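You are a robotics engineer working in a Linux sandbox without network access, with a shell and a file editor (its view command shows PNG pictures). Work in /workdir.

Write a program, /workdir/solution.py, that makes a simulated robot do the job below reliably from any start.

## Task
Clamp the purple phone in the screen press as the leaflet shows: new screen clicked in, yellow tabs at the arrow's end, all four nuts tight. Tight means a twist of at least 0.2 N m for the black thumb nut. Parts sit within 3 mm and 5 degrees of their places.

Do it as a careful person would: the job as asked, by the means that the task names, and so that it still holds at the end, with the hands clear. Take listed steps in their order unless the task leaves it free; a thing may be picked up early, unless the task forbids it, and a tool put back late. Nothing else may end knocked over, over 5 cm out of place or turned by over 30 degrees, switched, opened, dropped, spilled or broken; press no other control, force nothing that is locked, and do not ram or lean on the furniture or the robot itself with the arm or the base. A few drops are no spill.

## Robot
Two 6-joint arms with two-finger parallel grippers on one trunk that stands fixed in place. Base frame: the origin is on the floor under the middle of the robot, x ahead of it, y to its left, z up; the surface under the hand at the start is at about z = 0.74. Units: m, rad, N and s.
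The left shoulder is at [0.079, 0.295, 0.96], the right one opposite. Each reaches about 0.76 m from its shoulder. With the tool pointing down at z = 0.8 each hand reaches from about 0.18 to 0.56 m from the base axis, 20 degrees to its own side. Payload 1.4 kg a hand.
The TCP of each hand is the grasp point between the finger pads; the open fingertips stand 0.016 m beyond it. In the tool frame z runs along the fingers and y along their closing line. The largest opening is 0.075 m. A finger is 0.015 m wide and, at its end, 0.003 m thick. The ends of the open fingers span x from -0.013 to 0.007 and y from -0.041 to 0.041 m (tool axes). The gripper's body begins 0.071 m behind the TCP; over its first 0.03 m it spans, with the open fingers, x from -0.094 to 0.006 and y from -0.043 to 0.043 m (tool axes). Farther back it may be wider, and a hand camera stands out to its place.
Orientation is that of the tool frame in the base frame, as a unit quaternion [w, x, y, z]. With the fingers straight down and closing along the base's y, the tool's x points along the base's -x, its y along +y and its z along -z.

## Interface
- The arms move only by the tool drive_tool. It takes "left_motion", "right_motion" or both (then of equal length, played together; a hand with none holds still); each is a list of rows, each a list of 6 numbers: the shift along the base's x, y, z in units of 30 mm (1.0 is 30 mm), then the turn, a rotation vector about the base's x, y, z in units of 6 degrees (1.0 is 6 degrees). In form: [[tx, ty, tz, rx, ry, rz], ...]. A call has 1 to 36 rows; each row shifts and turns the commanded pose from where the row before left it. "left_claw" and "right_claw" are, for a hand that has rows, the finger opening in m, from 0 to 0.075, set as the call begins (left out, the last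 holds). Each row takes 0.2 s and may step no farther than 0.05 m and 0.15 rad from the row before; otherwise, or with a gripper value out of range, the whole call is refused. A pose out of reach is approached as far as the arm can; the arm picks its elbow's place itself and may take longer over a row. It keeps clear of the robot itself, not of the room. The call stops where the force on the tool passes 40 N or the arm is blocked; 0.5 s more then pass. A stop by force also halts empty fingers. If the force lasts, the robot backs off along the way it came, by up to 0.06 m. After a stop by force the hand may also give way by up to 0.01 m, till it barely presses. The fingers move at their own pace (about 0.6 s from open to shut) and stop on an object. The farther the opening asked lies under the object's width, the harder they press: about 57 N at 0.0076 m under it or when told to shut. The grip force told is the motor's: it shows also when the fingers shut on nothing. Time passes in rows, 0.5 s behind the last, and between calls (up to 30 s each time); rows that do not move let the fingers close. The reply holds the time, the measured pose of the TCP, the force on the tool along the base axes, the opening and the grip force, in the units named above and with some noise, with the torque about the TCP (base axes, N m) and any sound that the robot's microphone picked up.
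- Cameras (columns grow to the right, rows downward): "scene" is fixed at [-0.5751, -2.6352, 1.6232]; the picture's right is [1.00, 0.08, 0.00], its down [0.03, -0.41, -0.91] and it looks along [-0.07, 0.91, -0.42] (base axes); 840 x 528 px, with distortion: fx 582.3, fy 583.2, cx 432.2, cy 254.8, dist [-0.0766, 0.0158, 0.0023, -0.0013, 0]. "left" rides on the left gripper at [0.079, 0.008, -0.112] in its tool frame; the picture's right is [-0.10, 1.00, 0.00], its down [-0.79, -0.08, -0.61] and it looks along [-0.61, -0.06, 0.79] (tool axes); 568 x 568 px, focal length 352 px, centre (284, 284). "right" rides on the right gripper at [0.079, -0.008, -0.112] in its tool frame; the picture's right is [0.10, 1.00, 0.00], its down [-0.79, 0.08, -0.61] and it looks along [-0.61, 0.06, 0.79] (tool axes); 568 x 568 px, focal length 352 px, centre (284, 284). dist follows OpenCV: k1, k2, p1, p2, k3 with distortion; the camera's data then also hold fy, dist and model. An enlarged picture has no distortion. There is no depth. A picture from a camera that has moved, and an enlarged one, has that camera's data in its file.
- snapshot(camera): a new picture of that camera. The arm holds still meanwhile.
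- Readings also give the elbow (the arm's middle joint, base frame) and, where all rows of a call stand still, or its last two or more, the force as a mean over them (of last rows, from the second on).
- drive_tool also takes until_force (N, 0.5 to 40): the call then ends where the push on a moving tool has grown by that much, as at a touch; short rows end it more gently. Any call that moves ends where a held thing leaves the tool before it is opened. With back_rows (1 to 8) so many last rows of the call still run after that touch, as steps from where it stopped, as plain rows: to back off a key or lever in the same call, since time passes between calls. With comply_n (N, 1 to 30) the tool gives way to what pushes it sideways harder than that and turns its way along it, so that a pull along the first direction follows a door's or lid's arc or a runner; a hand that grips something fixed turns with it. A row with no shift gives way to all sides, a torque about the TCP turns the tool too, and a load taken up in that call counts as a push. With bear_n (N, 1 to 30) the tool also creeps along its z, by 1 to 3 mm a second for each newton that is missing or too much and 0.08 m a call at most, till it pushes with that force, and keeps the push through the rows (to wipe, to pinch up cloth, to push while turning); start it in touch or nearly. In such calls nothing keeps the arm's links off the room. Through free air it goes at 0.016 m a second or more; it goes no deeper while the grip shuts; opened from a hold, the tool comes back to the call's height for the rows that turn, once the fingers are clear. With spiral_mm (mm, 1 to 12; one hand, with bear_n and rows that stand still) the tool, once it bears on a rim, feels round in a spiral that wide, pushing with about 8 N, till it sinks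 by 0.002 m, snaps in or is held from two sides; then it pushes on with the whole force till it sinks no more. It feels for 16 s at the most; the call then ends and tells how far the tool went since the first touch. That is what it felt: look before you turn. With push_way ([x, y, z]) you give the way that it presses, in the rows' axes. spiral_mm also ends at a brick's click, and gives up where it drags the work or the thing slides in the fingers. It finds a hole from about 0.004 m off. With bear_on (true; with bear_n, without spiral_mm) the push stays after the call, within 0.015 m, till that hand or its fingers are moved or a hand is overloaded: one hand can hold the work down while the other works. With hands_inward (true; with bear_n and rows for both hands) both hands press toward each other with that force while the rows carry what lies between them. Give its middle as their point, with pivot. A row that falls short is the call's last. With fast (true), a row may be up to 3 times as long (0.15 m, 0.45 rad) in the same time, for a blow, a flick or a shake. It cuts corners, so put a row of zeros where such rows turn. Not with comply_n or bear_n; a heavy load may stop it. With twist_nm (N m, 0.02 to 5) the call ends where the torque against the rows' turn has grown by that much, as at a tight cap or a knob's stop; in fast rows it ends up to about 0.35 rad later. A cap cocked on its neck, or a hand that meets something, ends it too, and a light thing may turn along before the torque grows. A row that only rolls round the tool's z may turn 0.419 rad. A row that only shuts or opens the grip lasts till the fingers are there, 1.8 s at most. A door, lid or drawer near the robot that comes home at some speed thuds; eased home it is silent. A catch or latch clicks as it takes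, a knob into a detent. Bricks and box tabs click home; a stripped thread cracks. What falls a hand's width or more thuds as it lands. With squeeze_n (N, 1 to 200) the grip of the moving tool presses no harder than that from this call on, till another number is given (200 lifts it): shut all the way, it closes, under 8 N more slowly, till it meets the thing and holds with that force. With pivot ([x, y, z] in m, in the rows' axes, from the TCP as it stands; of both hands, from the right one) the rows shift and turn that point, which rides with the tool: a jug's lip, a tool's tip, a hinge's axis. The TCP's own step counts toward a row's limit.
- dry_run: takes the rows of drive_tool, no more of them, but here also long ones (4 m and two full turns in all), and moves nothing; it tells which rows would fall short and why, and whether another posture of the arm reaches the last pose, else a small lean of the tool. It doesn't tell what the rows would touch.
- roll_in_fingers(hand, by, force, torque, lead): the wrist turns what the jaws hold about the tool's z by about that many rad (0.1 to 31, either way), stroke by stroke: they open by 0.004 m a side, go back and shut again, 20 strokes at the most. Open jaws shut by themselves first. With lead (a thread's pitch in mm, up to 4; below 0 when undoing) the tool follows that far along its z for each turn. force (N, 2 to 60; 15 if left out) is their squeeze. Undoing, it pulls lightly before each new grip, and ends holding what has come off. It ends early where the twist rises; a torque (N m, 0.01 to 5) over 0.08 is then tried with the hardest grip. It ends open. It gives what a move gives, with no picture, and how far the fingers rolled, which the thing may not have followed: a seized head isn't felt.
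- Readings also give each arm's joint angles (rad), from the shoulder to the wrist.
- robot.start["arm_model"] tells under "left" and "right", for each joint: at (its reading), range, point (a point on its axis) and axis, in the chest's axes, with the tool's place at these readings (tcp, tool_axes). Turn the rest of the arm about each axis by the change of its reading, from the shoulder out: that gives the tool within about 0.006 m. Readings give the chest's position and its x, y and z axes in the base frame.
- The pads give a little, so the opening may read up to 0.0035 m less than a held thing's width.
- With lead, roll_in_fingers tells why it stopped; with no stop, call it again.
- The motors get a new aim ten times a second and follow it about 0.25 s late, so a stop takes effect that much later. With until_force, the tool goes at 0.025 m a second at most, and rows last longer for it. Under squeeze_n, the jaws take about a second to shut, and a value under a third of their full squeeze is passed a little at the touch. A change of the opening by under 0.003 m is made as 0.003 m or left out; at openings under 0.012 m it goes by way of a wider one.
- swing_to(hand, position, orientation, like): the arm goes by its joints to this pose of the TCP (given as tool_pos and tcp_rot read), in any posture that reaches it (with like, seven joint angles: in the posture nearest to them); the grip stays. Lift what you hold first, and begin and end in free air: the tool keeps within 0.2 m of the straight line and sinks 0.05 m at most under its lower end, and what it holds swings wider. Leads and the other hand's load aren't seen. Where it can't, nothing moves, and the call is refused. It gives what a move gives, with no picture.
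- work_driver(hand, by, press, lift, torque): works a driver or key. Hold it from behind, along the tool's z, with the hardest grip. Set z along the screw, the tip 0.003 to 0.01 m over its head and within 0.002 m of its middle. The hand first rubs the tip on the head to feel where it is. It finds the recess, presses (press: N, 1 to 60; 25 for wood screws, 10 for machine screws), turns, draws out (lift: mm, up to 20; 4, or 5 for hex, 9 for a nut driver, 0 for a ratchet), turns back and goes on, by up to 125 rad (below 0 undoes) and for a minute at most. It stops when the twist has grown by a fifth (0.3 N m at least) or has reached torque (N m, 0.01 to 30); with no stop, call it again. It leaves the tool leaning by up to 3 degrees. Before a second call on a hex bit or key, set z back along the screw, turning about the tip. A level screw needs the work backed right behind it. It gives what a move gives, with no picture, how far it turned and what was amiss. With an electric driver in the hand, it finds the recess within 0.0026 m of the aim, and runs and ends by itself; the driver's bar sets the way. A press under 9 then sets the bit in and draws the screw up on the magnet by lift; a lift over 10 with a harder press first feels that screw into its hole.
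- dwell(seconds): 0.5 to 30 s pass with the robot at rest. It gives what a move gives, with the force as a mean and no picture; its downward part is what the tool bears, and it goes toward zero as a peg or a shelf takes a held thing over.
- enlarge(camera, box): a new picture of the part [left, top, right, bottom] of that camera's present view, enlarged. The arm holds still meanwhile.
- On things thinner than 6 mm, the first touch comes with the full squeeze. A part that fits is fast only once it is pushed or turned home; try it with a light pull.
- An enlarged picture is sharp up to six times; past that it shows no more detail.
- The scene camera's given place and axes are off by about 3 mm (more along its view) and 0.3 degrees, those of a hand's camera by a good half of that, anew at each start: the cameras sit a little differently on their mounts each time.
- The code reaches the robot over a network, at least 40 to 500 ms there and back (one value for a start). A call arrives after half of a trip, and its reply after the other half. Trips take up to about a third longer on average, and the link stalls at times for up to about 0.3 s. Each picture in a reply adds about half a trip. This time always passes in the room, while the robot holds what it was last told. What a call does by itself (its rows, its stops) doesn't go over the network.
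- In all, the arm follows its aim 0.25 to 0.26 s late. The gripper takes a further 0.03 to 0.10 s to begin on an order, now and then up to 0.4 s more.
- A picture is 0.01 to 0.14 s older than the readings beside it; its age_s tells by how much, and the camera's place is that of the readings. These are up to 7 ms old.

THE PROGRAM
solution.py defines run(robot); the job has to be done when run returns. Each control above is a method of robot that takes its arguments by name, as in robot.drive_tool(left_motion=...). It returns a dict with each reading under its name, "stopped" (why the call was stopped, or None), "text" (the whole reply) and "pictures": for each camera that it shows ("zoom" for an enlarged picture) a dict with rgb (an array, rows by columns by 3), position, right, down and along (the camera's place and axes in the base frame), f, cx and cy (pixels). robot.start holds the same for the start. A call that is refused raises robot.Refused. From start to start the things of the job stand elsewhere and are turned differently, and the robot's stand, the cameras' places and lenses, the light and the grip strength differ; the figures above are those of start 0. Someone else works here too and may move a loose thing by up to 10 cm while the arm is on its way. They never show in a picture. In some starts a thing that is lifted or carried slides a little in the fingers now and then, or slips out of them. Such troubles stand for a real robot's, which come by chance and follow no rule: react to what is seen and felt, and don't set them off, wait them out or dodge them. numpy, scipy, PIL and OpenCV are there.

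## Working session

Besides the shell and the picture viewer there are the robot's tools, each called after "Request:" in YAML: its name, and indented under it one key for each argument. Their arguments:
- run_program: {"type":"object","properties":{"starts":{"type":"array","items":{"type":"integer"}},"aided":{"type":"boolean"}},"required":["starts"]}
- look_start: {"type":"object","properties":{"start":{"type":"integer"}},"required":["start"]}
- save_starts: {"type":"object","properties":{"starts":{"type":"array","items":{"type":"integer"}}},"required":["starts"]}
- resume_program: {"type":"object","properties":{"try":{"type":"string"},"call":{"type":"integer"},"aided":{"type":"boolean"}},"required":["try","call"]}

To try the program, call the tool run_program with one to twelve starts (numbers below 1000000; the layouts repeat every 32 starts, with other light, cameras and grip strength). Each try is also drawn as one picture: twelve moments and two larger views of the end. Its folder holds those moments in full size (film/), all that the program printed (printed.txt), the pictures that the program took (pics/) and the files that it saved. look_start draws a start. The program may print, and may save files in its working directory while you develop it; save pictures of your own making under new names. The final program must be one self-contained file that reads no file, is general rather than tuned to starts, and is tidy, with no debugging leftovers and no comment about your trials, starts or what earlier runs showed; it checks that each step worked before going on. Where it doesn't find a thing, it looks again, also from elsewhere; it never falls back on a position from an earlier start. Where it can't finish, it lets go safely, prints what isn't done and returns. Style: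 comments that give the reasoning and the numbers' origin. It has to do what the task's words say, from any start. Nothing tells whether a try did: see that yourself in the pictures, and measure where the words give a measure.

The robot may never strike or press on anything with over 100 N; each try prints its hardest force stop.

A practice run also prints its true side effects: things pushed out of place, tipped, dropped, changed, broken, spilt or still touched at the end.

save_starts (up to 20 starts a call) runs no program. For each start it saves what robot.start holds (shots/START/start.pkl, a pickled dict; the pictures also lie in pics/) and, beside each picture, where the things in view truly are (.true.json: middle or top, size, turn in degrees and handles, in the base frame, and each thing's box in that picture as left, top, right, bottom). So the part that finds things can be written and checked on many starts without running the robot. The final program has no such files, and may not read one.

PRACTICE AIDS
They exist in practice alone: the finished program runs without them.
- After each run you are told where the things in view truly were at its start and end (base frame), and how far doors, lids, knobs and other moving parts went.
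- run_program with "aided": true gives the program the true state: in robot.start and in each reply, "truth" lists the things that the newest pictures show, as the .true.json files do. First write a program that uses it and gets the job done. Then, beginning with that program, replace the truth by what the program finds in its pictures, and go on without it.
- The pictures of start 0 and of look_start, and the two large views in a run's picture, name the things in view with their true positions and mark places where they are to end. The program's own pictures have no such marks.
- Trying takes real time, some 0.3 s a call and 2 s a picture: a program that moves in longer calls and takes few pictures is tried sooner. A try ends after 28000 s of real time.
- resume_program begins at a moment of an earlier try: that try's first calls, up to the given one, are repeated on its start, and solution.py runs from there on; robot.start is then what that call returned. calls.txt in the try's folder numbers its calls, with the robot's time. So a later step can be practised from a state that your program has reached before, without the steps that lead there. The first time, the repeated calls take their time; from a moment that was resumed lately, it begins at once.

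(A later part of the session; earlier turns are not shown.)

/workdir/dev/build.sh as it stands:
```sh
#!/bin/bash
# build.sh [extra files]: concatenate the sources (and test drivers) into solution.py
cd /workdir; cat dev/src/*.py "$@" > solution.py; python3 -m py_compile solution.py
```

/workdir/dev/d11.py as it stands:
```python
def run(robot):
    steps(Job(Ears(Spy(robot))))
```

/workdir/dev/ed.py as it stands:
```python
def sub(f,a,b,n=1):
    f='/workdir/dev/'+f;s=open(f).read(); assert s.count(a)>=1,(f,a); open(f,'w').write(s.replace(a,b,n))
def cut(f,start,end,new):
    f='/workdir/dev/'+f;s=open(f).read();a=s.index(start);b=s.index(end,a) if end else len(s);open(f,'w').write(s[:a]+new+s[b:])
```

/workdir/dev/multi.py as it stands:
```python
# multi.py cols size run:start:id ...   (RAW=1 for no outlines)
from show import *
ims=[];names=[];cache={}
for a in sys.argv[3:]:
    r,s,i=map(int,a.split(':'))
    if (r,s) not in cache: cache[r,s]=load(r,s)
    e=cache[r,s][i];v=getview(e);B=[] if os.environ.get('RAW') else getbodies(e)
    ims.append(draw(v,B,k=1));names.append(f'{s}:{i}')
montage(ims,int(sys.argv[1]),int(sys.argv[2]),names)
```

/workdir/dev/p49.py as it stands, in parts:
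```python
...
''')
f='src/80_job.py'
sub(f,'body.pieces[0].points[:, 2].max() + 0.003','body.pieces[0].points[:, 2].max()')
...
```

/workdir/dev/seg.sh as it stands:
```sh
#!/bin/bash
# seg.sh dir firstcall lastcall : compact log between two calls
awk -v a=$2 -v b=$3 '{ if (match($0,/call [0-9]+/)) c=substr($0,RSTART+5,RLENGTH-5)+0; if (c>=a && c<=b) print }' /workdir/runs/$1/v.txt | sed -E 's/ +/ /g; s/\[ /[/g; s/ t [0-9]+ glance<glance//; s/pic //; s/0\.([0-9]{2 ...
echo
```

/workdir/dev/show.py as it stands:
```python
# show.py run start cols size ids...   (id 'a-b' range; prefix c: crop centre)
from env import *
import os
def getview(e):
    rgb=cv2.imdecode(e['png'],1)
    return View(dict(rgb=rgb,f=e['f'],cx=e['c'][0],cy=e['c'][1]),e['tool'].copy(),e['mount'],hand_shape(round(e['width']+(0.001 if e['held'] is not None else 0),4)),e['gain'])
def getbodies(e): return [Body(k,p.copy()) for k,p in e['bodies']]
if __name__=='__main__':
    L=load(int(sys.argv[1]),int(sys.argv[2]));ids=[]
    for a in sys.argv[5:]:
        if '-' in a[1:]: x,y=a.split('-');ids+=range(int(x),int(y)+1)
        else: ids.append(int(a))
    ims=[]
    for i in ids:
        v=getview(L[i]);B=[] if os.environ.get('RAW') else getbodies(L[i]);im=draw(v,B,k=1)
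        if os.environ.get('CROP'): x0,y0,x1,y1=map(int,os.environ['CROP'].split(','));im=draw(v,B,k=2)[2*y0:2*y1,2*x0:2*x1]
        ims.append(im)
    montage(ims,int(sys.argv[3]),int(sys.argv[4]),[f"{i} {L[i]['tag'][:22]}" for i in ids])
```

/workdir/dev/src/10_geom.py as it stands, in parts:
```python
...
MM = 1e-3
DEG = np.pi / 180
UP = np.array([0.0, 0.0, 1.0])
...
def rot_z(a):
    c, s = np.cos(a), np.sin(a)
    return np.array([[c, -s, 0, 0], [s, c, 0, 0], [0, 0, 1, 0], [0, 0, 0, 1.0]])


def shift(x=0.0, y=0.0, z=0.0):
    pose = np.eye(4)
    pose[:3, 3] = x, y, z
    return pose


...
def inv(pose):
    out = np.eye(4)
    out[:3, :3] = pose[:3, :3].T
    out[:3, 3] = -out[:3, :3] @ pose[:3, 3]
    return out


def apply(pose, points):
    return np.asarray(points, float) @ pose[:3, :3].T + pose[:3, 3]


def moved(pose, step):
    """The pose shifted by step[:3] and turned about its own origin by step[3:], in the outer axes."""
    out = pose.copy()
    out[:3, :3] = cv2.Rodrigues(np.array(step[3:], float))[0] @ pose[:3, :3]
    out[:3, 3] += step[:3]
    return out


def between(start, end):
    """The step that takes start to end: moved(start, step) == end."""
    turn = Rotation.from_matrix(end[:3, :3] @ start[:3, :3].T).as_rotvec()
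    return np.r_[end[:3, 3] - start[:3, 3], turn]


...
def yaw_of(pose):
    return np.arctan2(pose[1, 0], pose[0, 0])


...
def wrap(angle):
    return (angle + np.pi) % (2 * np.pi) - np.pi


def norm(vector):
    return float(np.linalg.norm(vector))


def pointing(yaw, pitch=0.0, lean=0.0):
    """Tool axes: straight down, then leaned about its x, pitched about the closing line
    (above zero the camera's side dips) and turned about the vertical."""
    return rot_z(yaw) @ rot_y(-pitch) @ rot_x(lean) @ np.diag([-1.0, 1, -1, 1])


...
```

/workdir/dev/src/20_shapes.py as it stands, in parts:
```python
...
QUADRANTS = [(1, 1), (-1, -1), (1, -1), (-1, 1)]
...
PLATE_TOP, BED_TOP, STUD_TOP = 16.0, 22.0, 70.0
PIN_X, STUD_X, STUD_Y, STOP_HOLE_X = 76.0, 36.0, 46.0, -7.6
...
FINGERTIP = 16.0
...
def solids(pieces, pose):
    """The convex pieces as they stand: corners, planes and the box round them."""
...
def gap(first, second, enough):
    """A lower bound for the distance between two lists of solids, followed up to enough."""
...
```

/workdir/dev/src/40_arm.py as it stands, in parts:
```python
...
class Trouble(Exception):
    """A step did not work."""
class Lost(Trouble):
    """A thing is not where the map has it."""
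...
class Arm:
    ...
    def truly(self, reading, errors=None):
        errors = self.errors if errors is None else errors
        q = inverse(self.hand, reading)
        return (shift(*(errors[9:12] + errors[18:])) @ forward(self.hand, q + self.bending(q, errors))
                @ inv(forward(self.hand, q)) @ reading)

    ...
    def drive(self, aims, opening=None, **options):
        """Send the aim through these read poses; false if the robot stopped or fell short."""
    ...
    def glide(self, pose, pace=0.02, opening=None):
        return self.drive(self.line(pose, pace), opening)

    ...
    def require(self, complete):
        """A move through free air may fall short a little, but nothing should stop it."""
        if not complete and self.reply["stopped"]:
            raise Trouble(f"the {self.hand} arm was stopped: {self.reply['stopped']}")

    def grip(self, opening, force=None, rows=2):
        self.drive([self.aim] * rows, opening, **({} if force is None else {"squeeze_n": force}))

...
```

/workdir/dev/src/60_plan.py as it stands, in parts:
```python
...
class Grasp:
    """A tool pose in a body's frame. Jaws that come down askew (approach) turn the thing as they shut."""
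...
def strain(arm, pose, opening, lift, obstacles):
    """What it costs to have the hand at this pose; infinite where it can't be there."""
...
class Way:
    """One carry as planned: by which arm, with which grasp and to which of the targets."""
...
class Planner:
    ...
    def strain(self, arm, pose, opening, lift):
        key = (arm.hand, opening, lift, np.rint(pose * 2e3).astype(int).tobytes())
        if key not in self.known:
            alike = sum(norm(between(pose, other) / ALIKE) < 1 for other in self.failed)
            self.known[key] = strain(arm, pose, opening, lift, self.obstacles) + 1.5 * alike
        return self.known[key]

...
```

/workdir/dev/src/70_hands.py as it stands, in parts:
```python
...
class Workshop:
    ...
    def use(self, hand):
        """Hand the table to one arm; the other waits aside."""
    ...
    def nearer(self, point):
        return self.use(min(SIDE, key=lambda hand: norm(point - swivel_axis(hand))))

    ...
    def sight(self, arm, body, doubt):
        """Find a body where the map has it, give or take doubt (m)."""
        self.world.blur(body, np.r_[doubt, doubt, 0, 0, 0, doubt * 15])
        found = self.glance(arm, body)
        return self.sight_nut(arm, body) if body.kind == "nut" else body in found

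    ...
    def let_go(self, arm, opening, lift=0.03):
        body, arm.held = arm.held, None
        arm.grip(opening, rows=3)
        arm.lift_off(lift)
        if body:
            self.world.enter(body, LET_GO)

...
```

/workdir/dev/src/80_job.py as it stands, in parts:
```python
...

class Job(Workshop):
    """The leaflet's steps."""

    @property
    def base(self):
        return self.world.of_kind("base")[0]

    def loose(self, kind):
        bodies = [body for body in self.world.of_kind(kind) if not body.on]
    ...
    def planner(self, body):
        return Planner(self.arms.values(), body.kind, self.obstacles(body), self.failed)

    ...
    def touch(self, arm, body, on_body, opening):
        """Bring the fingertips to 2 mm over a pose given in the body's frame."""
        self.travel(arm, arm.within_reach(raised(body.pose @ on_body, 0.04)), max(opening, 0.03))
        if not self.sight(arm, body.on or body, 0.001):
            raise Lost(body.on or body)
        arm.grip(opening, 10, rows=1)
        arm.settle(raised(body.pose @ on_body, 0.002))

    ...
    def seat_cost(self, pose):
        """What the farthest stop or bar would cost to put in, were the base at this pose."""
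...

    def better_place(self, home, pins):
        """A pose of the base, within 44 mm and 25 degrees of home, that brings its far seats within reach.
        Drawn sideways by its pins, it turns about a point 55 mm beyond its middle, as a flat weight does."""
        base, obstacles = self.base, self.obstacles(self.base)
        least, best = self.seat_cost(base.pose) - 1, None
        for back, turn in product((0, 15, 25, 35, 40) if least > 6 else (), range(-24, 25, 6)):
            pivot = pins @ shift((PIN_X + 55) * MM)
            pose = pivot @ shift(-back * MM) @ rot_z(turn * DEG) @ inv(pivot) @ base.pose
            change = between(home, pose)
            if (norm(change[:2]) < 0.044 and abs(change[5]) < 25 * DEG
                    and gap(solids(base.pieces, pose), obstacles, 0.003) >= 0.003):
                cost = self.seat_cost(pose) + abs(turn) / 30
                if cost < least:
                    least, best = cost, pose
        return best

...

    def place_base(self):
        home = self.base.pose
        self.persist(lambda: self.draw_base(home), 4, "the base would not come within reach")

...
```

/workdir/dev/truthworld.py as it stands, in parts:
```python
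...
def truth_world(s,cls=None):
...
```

```bash
cd /workdir/dev; cat > p53.py <<'EOF'
from ed import *
f='src/80_job.py'
cut(f,'    def better_place(self','    def place_base(self','''    def tow_plan(self, home):
        """The stud, and the way to draw it, that best bring the far seats within reach and leave the base
        within 44 mm and 25 degrees of home. None where there is little to gain."""
        base, obstacles = self.base, self.obstacles(self.base)
        least, best = self.seat_cost(base.pose) - 1, None
        studs = sorted(([i * STUD_X * MM, j * STUD_Y * MM, (BED_TOP + 3) * MM] for i, j in QUADRANTS),
                       key=lambda stud: apply(base.pose, stud)[0])[:2]
        for length, stud, heading in product((20, 35, 50, 60) if least > 6 else (), studs, range(90, 271, 15)):
            step = apply(rot_z(heading * DEG), [length * MM, 0, 0])
            pose = towed(base.pose, stud, step)
            change = between(home, pose)
            if (norm(change[:2]) < 0.044 and abs(change[5]) < 25 * DEG
                    and gap(solids(base.pieces, pose), obstacles, 0.003) >= 0.003):
                cost = self.seat_cost(pose) + abs(change[5]) / (30 * DEG)
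                if cost < least:
                    least, best = cost, (stud, step)
        return best

    def draw_base(self, home):
        """Where the far seats are all but out of reach, take the base by a stud and draw it nearer.
        True if there is nothing (more) to gain."""
        plan = self.tow_plan(home)
        if not plan:
            return True
        (stud, step), base, planner, best = plan, self.base, self.planner(self.base), Way()
        for arm, yaw, pitch in product(self.arms.values(), range(0, 360, 15), np.arange(0, 31, 10) * DEG):
            tips = shift(*stud) @ pointing(yaw * DEG, pitch) @ shift(2 * MM, 0, -FINGERTIP * MM)
            cost = (pitch + abs(wrap(yaw * DEG + yaw_of(base.pose))) + planner.strain(arm, base.pose @ tips, 0.02, 0.04)
                    + planner.strain(arm, shift(*step) @ base.pose @ tips, 0.02, 0.04))
            if cost < best.cost:
                best = Way(cost, arm, Grasp(tips, 0.0056, 0))
        if not best.arm:
            return True
        arm = self.use(best.arm.hand)
        self.touch(arm, base, best.grasp.pose, best.grasp.before)
        arm.grip(0.0, 57, rows=1)
        if abs(arm.width - best.grasp.width) > 0.003:
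            raise Trouble("the fingers missed the stud")
        # The arm's spring takes up about 28 mm before the base slides, at 17 N, so the readings lead the way.
        start, aim = apply(base.pose, stud), arm.truly(arm.aim)
        in_hand = apply(inv(arm.tool), start)
        for _ in range(30):
            error = (start + step - apply(arm.tool, in_hand)) * [1, 1, 0]
            if norm(error) < 0.003:
                break
            aim = shift(*error * min(1, 0.004 / norm(error))) @ aim
            arm.require(arm.glide(aim, 0.002))
        arm.drive([arm.reading])
        base.pose = towed(base.pose, stud, apply(arm.tool, in_hand) - start)
        self.let_go(arm, best.grasp.before, 0.06)
        if not self.sight(arm, base, 0.005):
            raise Lost(base)
        return False

''')
sub(f,'''class Job(Workshop):''','''def towed(pose, point, step):
    """Where the base ends if one point of it is drawn by step. Its friction acts 62 mm from its middle, on average."""
    for _ in range(10):
        across = np.cross(UP, pose[:3, :3] @ point)
        spin = across @ step / 10 / (0.062 ** 2 + across @ across)
        pose = moved(pose, np.r_[(step / 10 - spin * across)[:2], 0, 0, 0, spin])
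    return pose


class Job(Workshop):''')
EOF
python3 p53.py; ./build.sh; cat > t39.py <<'EOF'
from truthworld import *
for s in map(int,sys.argv[1:]):
    w=truth_world(s,Job);t=time.time();b=w.base;home=b.pose;o=f'{s} cost {w.seat_cost(b.pose):.1f}'
    for k in range(3):
        p=w.tow_plan(home)
        if not p: break
        b.pose=towed(b.pose,*p)
        o+=f' | stud {np.array(p[0][:2])/MM} step {p[1][:2]/MM} -> {(between(home,b.pose)/[MM,MM,1,1,1,DEG])[[0,1,5]]} cost {w.seat_cost(b.pose):.1f}'
    print(o,round(time.time()-t),'s',flush=True)
EOF
(python3 t39.py $(seq 0 22) > /tmp/a.txt & python3 t39.py $(seq 23 31) > /tmp/b.txt; wait); cat /tmp/a.txt /tmp/b.txt
```

```text
0 cost 1.3 0 s
1 cost 1.3 0 s
2 cost 0.7 0 s
3 cost 0.7 0 s
4 cost 0.0 0 s
5 cost 0.7 0 s
6 cost 0.0 0 s
7 cost 3.0 0 s
8 cost 0.0 0 s
9 cost 0.0 0 s
10 cost 0.0 0 s
11 cost 0.7 0 s
12 cost 1.3 0 s
13 cost 1.3 0 s
14 cost 0.0 0 s
15 cost 0.0 0 s
16 cost 0.9 0 s
17 cost 0.0 0 s
18 cost 1.5 0 s
19 cost 0.7 0 s
20 cost 0.0 0 s
21 cost 1.3 0 s
22 cost 0.7 0 s
23 cost 9.1 | stud [-36.  46.] step [-50.   0.] -> [-35.65  11.27  17.97] cost 1.3 15 s
24 cost 1.3 0 s
25 cost 1.3 0 s
26 cost 1.3 0 s
27 cost 0.7 0 s
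28 cost 2.0 0 s
29 cost 11.1 | stud [-36.  46.] step [-48.3  -12.94] -> [-33.72   1.16  19.99] cost 0.9 16 s
30 cost 20.0 | stud [-36.  46.] step [-57.96 -15.53] -> [-40.88   1.38  23.74] cost 4.0 27 s
31 cost 0.0 0 s
```

```bash
cd /workdir/dev; ./seg.sh 043_start15 245 282 420; echo; ./seg.sh 043_start26 268 280 420; echo;  ./seg.sh 043_start8 66 76 420; echo; ./seg.sh 043_start21 187 206 420; echo; ./seg.sh 043_start26 200 219 420
```

```text
 [70 call 245]; tool [0.3 0.1 0.4 0. -0.1 0. ] phone:1.00 pad:.97 base:.96 stop:.98 stop:.94 plate:1.00 held .83 [0. 0. 0. 0. -0. 0.]; misfit bar [1.1 7.7] [-0.9 0.5 7.6 0.1 -0. 0.1]; bear 4 {} z 803.9 F [-0.8 -0.1 4.9] t 491
[71 call 247]; tool [0.3 -0.1 0.5 -0.1 -0.1 0. ] phone:1.00 pad:1.00 base:.96 stop:1.00 stop:.96 plate:1.00 held .83 [-0. 0. -0. 0. 0. 0.]; misfit bar [0.2 -0.2] [0.2 -0. -0.7 -0. -0.5 0.1]; put True; grip left 0.0268 -> 0.0264 0.0 F [-2.8 1. 4.6]
[72 call 250]; tool [-0.3 -0.7 -0.6 -0. 0.1 -0.1] phone:1.00 pad:.97 base:.89 bar:.93 stop:.97 stop:.94 plate:.99; misfit bar [0.8 -0.7] [0.1 0.3 -0.9 0. 0.2 -0.5]; sits bar True .93; misfit bar [355.2 -35.5] [-88.9 -309.8 -35.7 0.2 -0.1 63.3]; misfit bar [419.9 -35.1] [-88.9 -309.8 -35.7 -0.4 -0.6 -116.7]; plan bar left 0.0 yaw 180 pitch -0 lean 0 tip [0. 0. 1.5] to [453.6 279. 788.1]
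[73 call 253]; tool [-0.1 0.1 -0.5 0. 0. 0. ] bar:.95; settle left [-0.1 -0.7 -0.7 -0.2 -0. 0.2] F [-2.7 3.4 0.2]
[74 call 256]; tool [-0.2 -0. -0.6 0. 0. -0. ] bar:.92; settle left [0.7 -0.4 0.4 0.1 -0.3 0. ] F [-2.6 3.7 0.4]; grip left 0.0 -> 0.0194 31.0 F [2.2 -3.6 1.1]; call 260 drive_tool  in row 5 (left hand): the held thing left the tool; the commanded pose is now the []; trouble 260 lost sight of the bar; grip left 0.029400000000000003 -> 0.029 0.1 F [-0.1 -0.4 -0.4]
[75 call 266 t 530 pictures_round<find_again]
[76 call 268 t 532 pictures_round<find_again]
[77 call 270 t 534 pictures_round<find_again]; searched; found bar [(array([369.2, -32.9, 751.6]), 0)]; misfit bar [356.8 -36.2] [-84.5 -311.9 -36.5 0.2 -0.2 62.9]; misfit bar [420.8 -36. ] [-84.5 -311.9 -36.5 -0.3 -0.5 -117.1]; plan bar left 0.0 yaw 180 pitch -0 lean 0 tip [0. 0. 1.5] to [453.7 279. 788.1]
[78 call 274]; tool [-0.4 -0.1 -1.2 0.1 0.1 -0. ] bar:.94; settle left [0.2 -0. 0.2 -0.1 0.1 0.2] F [-1.6 0.3 0.1]
[79 call 276]; tool [-0.2 0.3 -1.2 0.1 0.1 0. ] bar:.86; settle left [0.4 -0.6 0.5 -0.2 -0.1 0. ] F [-2.4 2.9 0.3]; grip left 0.0 -> 0.0194 30.8 F [4.3 -4.6 -0.5]; call 279 drive_tool  in row 5 (left hand): the held thing left the tool; the commanded pose is now the []; trouble 279 lost sight of the bar; grip left 0.029400000000000003 -> 0.0297 0.1 F [0.3 0.1 -0.2]; 


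 [76 call 269]; tool [0.5 -0.3 0.4 0. -0. -0.1] base:.64 stop:.94 held .88 [-0.8 0.2 1.5 0.2 -1.6 -0.2]; misfit bar [0.8 0.3] [0.3 -0.5 -0.7 -1. -0.2 0.4]; put True; grip right 0.0268 -> 0.0263 0.3 F [-2.5 -3.3 6.3]; misfit bar [259.7 -48.8] [-175. -84.3 -49.1 0.3 -0.2 113.2]; misfit bar [256.7 -48.8] [-175. -84.3 -49.1 -0.1 -0.3 -66.8]; plan bar left 1.3 yaw 180 pitch 20 lean 0 tip [0. 0. 3.2] to [560.2 138.8 789.1]
[77 call 276]; tool [-0.8 0.7 -0.8 0.2 0.1 -0.1] base:.85 stop:1.00; trouble 276 lost sight of the bar; grip left 0.0648 -> 0.0647 0.1 F [0.4 -1.1 1.8]
[78 call 280 t 578 pictures_round<find_again]; 


 [22 call 67]; tool [0.4 0.3 0.6 -0. -0.1 0. ] base:.92 held .96 [0. 0. 0. -0. -0. 0.]; misfit stop [0.8 -0.2] [0.6 -0.4 -0.6 -0.6 -0. 0. ]; put True; grip left 0.0284 -> 0.0281 0.1 F [-0.2 0.7 -0.4]
[23 call 70]; tool [0.3 0.3 -0.6 -0. -0. 0. ] base:.91 stop:.97; misfit stop [1. -0.7] [0.7 -0.3 -0.7 -0. 0.1 -0.3]; sits stop True .97; misfit stop [192.9 -16.4] [-102.9 91.4 -16.5 -0.2 -0.1 -101.6]; plan stop left 0.9 yaw 90 pitch -10 lean 0 tip [-4.8 5. 11.9] to [346.9 228.1 756.5]
[24 call 72]; tool [0.4 0.1 0.2 -0. -0.1 0. ] phone:.99 base:.80; trouble 72 lost sight of the stop; grip left 0.045000000000000005 -> 0.0451 0.1 F [-0.4 -0.6 0.4]; 


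 [55 call 187]; tool [0. 0.2 -1.3 0.1 0. -0. ] pad:.98 base:.61 stop:.88 stop:.71; misfit pad [1.3 0.2] [1. 0.6 0.1 0.1 -0.1 0.2]; sits pad True .98; == saved pad at call 187; misfit plate [299.9 -26.5] [86.7 -276.9 -26.8 0.2 -0.2 -14.5]; misfit plate [418.7 -26.5] [86.7 -276.9 -26.8 -0.3 0.3 165.5]; plan plate X; plan plate X
[56 call 192]; caught up plate [1.5 -3. 0. -0. 0. -0.2]; tool [0. 0.2 0.1 0.1 -0. 0. ] plate:.98; grip right 0.0 -> 0.0003 0.0 F [-4.5 -1.5 -1.6]; settle right [-0.4 0.2 -0.2 -0.2 0.1 0.1] F [0.3 0.4 1.3]
[57 call 202]; tool [0.6 -1.9 -0. -0.2 0. -0. ] bar:.95 bar:1.00 stop:1.00; trouble 202 lost sight of the plate; grip right 0.075 -> 0.075 0.0 F [2.6 0. -0.3]; 


 [58 call 200]; tool [-0.3 1.3 -0.4 -0. 0. 0.1] plate:.99; grip right 0.0 -> 0.0 39.7 F [-9.4 -1.7 1.7]; settle right [0.1 0.9 0.8 -0.1 -0. 0. ] F [6.1 1.3 -1.3]
[59 call 215]; caught up plate [-9. 2.1 0. -0. -0. 7.3]; tool [0.5 -1.8 0.2 -0.1 -0. -0.1] base:.80 bar:.97 bar:1.00; trouble 215 lost sight of the plate; grip right 0.075 -> 0.075 0.1 F [-4.2 -1.7 -0.1]
[60 call 219 t 462 pictures_round<find_again]; 
```

```bash
cd /workdir/dev; python3 multi.py 3 520 43:26:76 43:26:77 43:8:24 43:21:57 43:26:59 43:15:79; ./seg.sh 043_start26 249 268 420; ./seg.sh 043_start26 280 290 420;  ./seg.sh 043_start15 283 300 420
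```

```text
 [70 call 249]; tool [-0.3 -0.7 -2.1 -0.2 0.1 -0. ] base:.64 stop:.91 plate:.85; misfit plate [3.2 2.3] [2.2 1.7 0.9 1.3 -0.2 0.4]; sits plate True .85; == saved plate at call 249; misfit bar [349.1 -36.9] [8.3 -270.3 -37.2 0.4 -0.1 97.7]; misfit bar [331.6 -36.9] [8.3 -270.3 -37.2 -0.3 -0.2 -82.3]; plan bar X; plan bar right 3.8 yaw 180 pitch -10 lean 0 tip [0. 0. 2.4] to [385. 55. 740.]
[71 call 252]; tool [-0.1 0.7 -0.2 0. -0. 0.1] bar:.97 bar:.84; settle right [0.2 -0.6 -1. -0.3 0.2 0.2] F [-4.4 -0.3 0.2]
[72 call 255]; tool [0.7 -0.6 0.9 0. -0.1 -0.1] bar:.90 bar:.92; settle right [0.3 0.5 -0.2 0.1 0.1 0.2] F [-5.3 -1. -0.2]; grip right 0.0 -> 0.0193 32.3 F [6.1 1. 1.4]
[73 call 259]; tool [0.1 -0.1 -0.7 -0. 0. -0. ] bar:.93 held .85 [1.2 -0.1 -0.3 0. 0.6 0.1]; take bar True
[74 call 262]; tool [-0.7 0.3 -0.9 -0.1 0.1 0.1] base:.73 stop:.87 held .74 [-0. -0. 0. -0. -0. 0.]; settle right [0.5 0.2 0.1 -0.1 0. 0.2] F [-0.5 -0.5 -0.5]
[75 call 267]; tool [-0.4 -0.8 -0.3 -0.1 0.1 -0.1] base:.62 stop:.80 held .76 [-0. 0. 0. 0. -0. 0.]; misfit bar [0.6 -0. ] [0.1 -0.6 -0.2 -0.2 0.1 0.1]; bear 3 {} z 757.9 F [2.7 1.9 7.5] t 556; 

 [78 call 280 t 578 pictures_round<find_again]
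[79 call 282 t 580 pictures_round<find_again]
[80 call 284 t 582 pictures_round<find_again]; searched; found bar [(array([448. , 117.3, 739.9]), 0), (array([512.7, -132.4, 752.1]), 0)]; misfit bar [188.8 -48.8] [-112. -21.1 -49.1 0.3 -0.2 104. ]; misfit bar [181.5 -48.8] [-112. -21.1 -49.1 -0.1 -0.3 -76. ]; plan bar left 1.3 yaw 180 pitch 20 lean 0 tip [0. 0. 3.2] to [560. 138.4 789. ]
[81 call 287]; tool [-0.3 1.1 -0. 0.1 0.1 0.2] phone:.55 pad:.97 base:.76 stop:.91 stop:.88 plate:.94 bar:.95; settle left [0.4 -0.9 -0.2 0. 0. -0.4] F [-0.8 0.3 1.1]
[82 call 290]; tool [-0.5 -0.2 -0.1 0.1 0. -0.1] phone:.97 pad:1.00 base:.81 stop:1.00 plate:.57 bar:.93; settle left [0.5 -0.6 0.5 -0.2 -0.1 0. ] F [3.1 -1.1 1.9]; grip left 0.0 -> 0.0193 30.1 F [2.8 -1.1 2.7]; 

 [80 call 285 t 571 pictures_round<find_again]
[81 call 287 t 573 pictures_round<find_again]
[82 call 289 t 575 pictures_round<find_again]; searched; found bar [(array([368.9, -34.7, 751.6]), 0)]; misfit bar [358.1 -36.1] [-85. -313.2 -36.5 0.3 -0.2 61.8]; misfit bar [422.6 -36. ] [-85. -313.2 -36.5 -0.3 -0.4 -118.2]; plan bar left 0.0 yaw 180 pitch -0 lean 0 tip [0. 0. 1.5] to [453.9 278.5 788. ]
[83 call 293]; tool [-0.5 -0.2 -1.2 0.1 0.1 -0.1] bar:.95; settle left [-0.3 -0.1 1. -0. -0.1 0.1] F [-1.2 0.5 -0.5]
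[84 call 295]; tool [0. 0.2 -0.6 0. 0. 0. ] bar:.90; settle left [-0.2 -0.6 0.9 -0. -0.1 0.1] F [-0.5 1. -0.2]; grip left 0.0 -> 0.0194 31.6 F [-3.2 4.3 0.2]
[85 call 299]; tool [0. 0. 0. 0. 0. 0.] held .88 [-1.3 -0.1 -3.9 0.1 -0.2 0.2]; take bar True; 
```

View /workdir/dev/v.png

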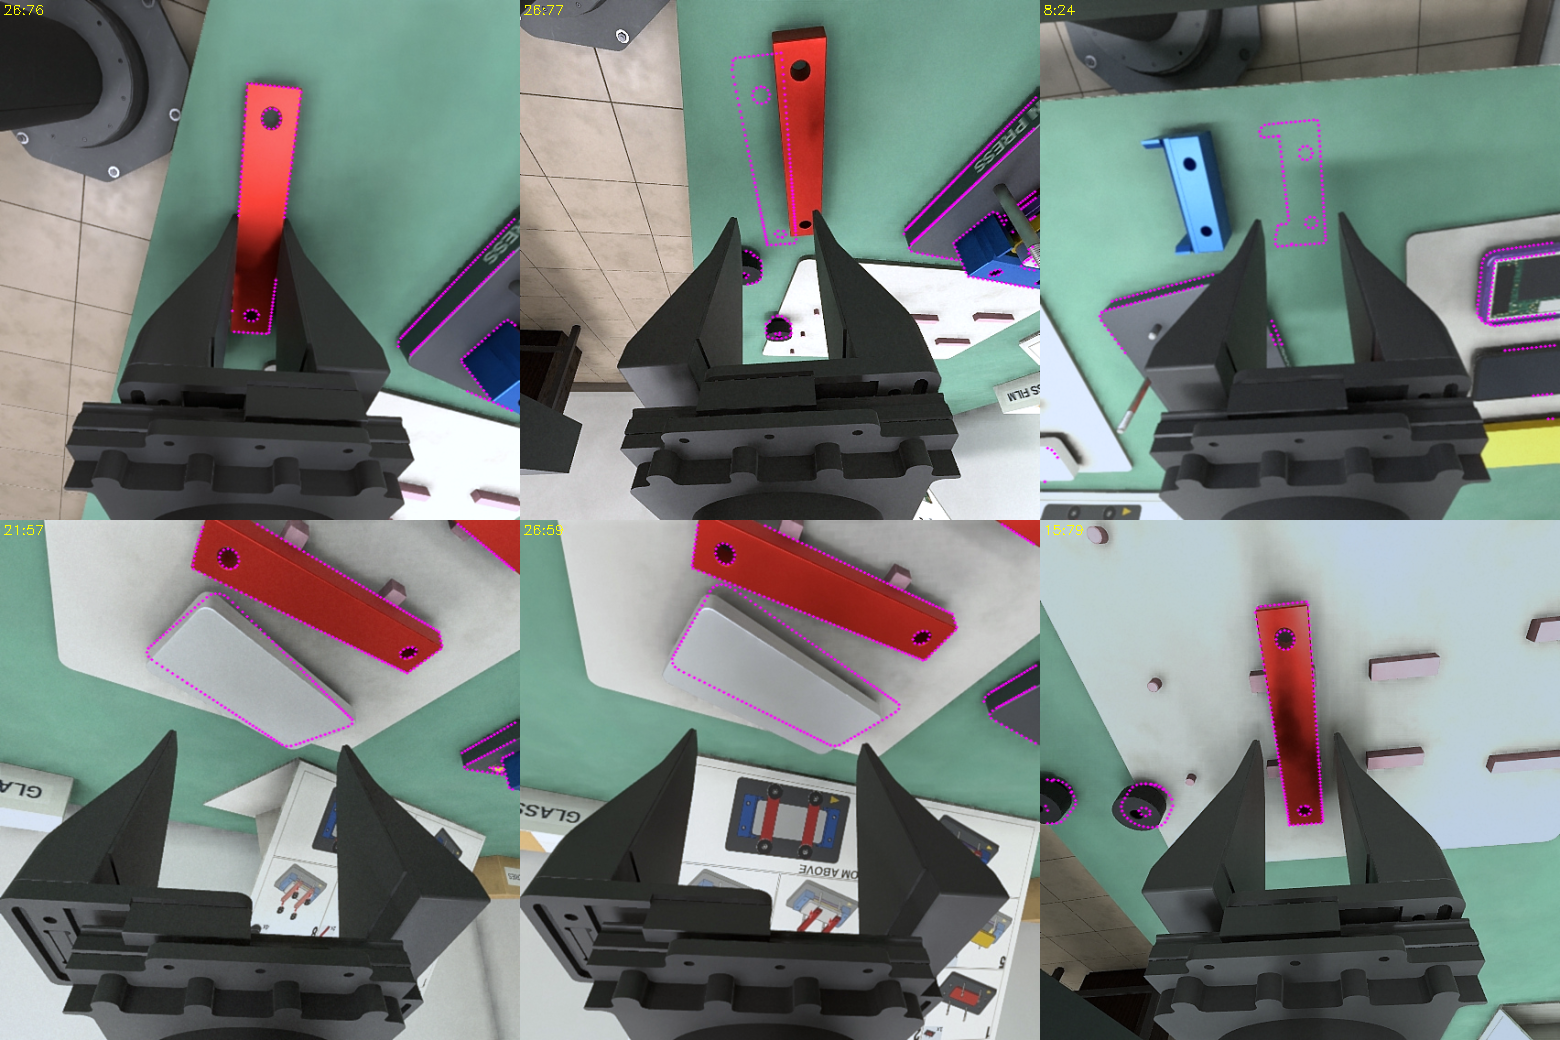

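```bash
cd /workdir; dev/build.sh dev/dbg.py dev/d11.py
```

```text
(no output)
```

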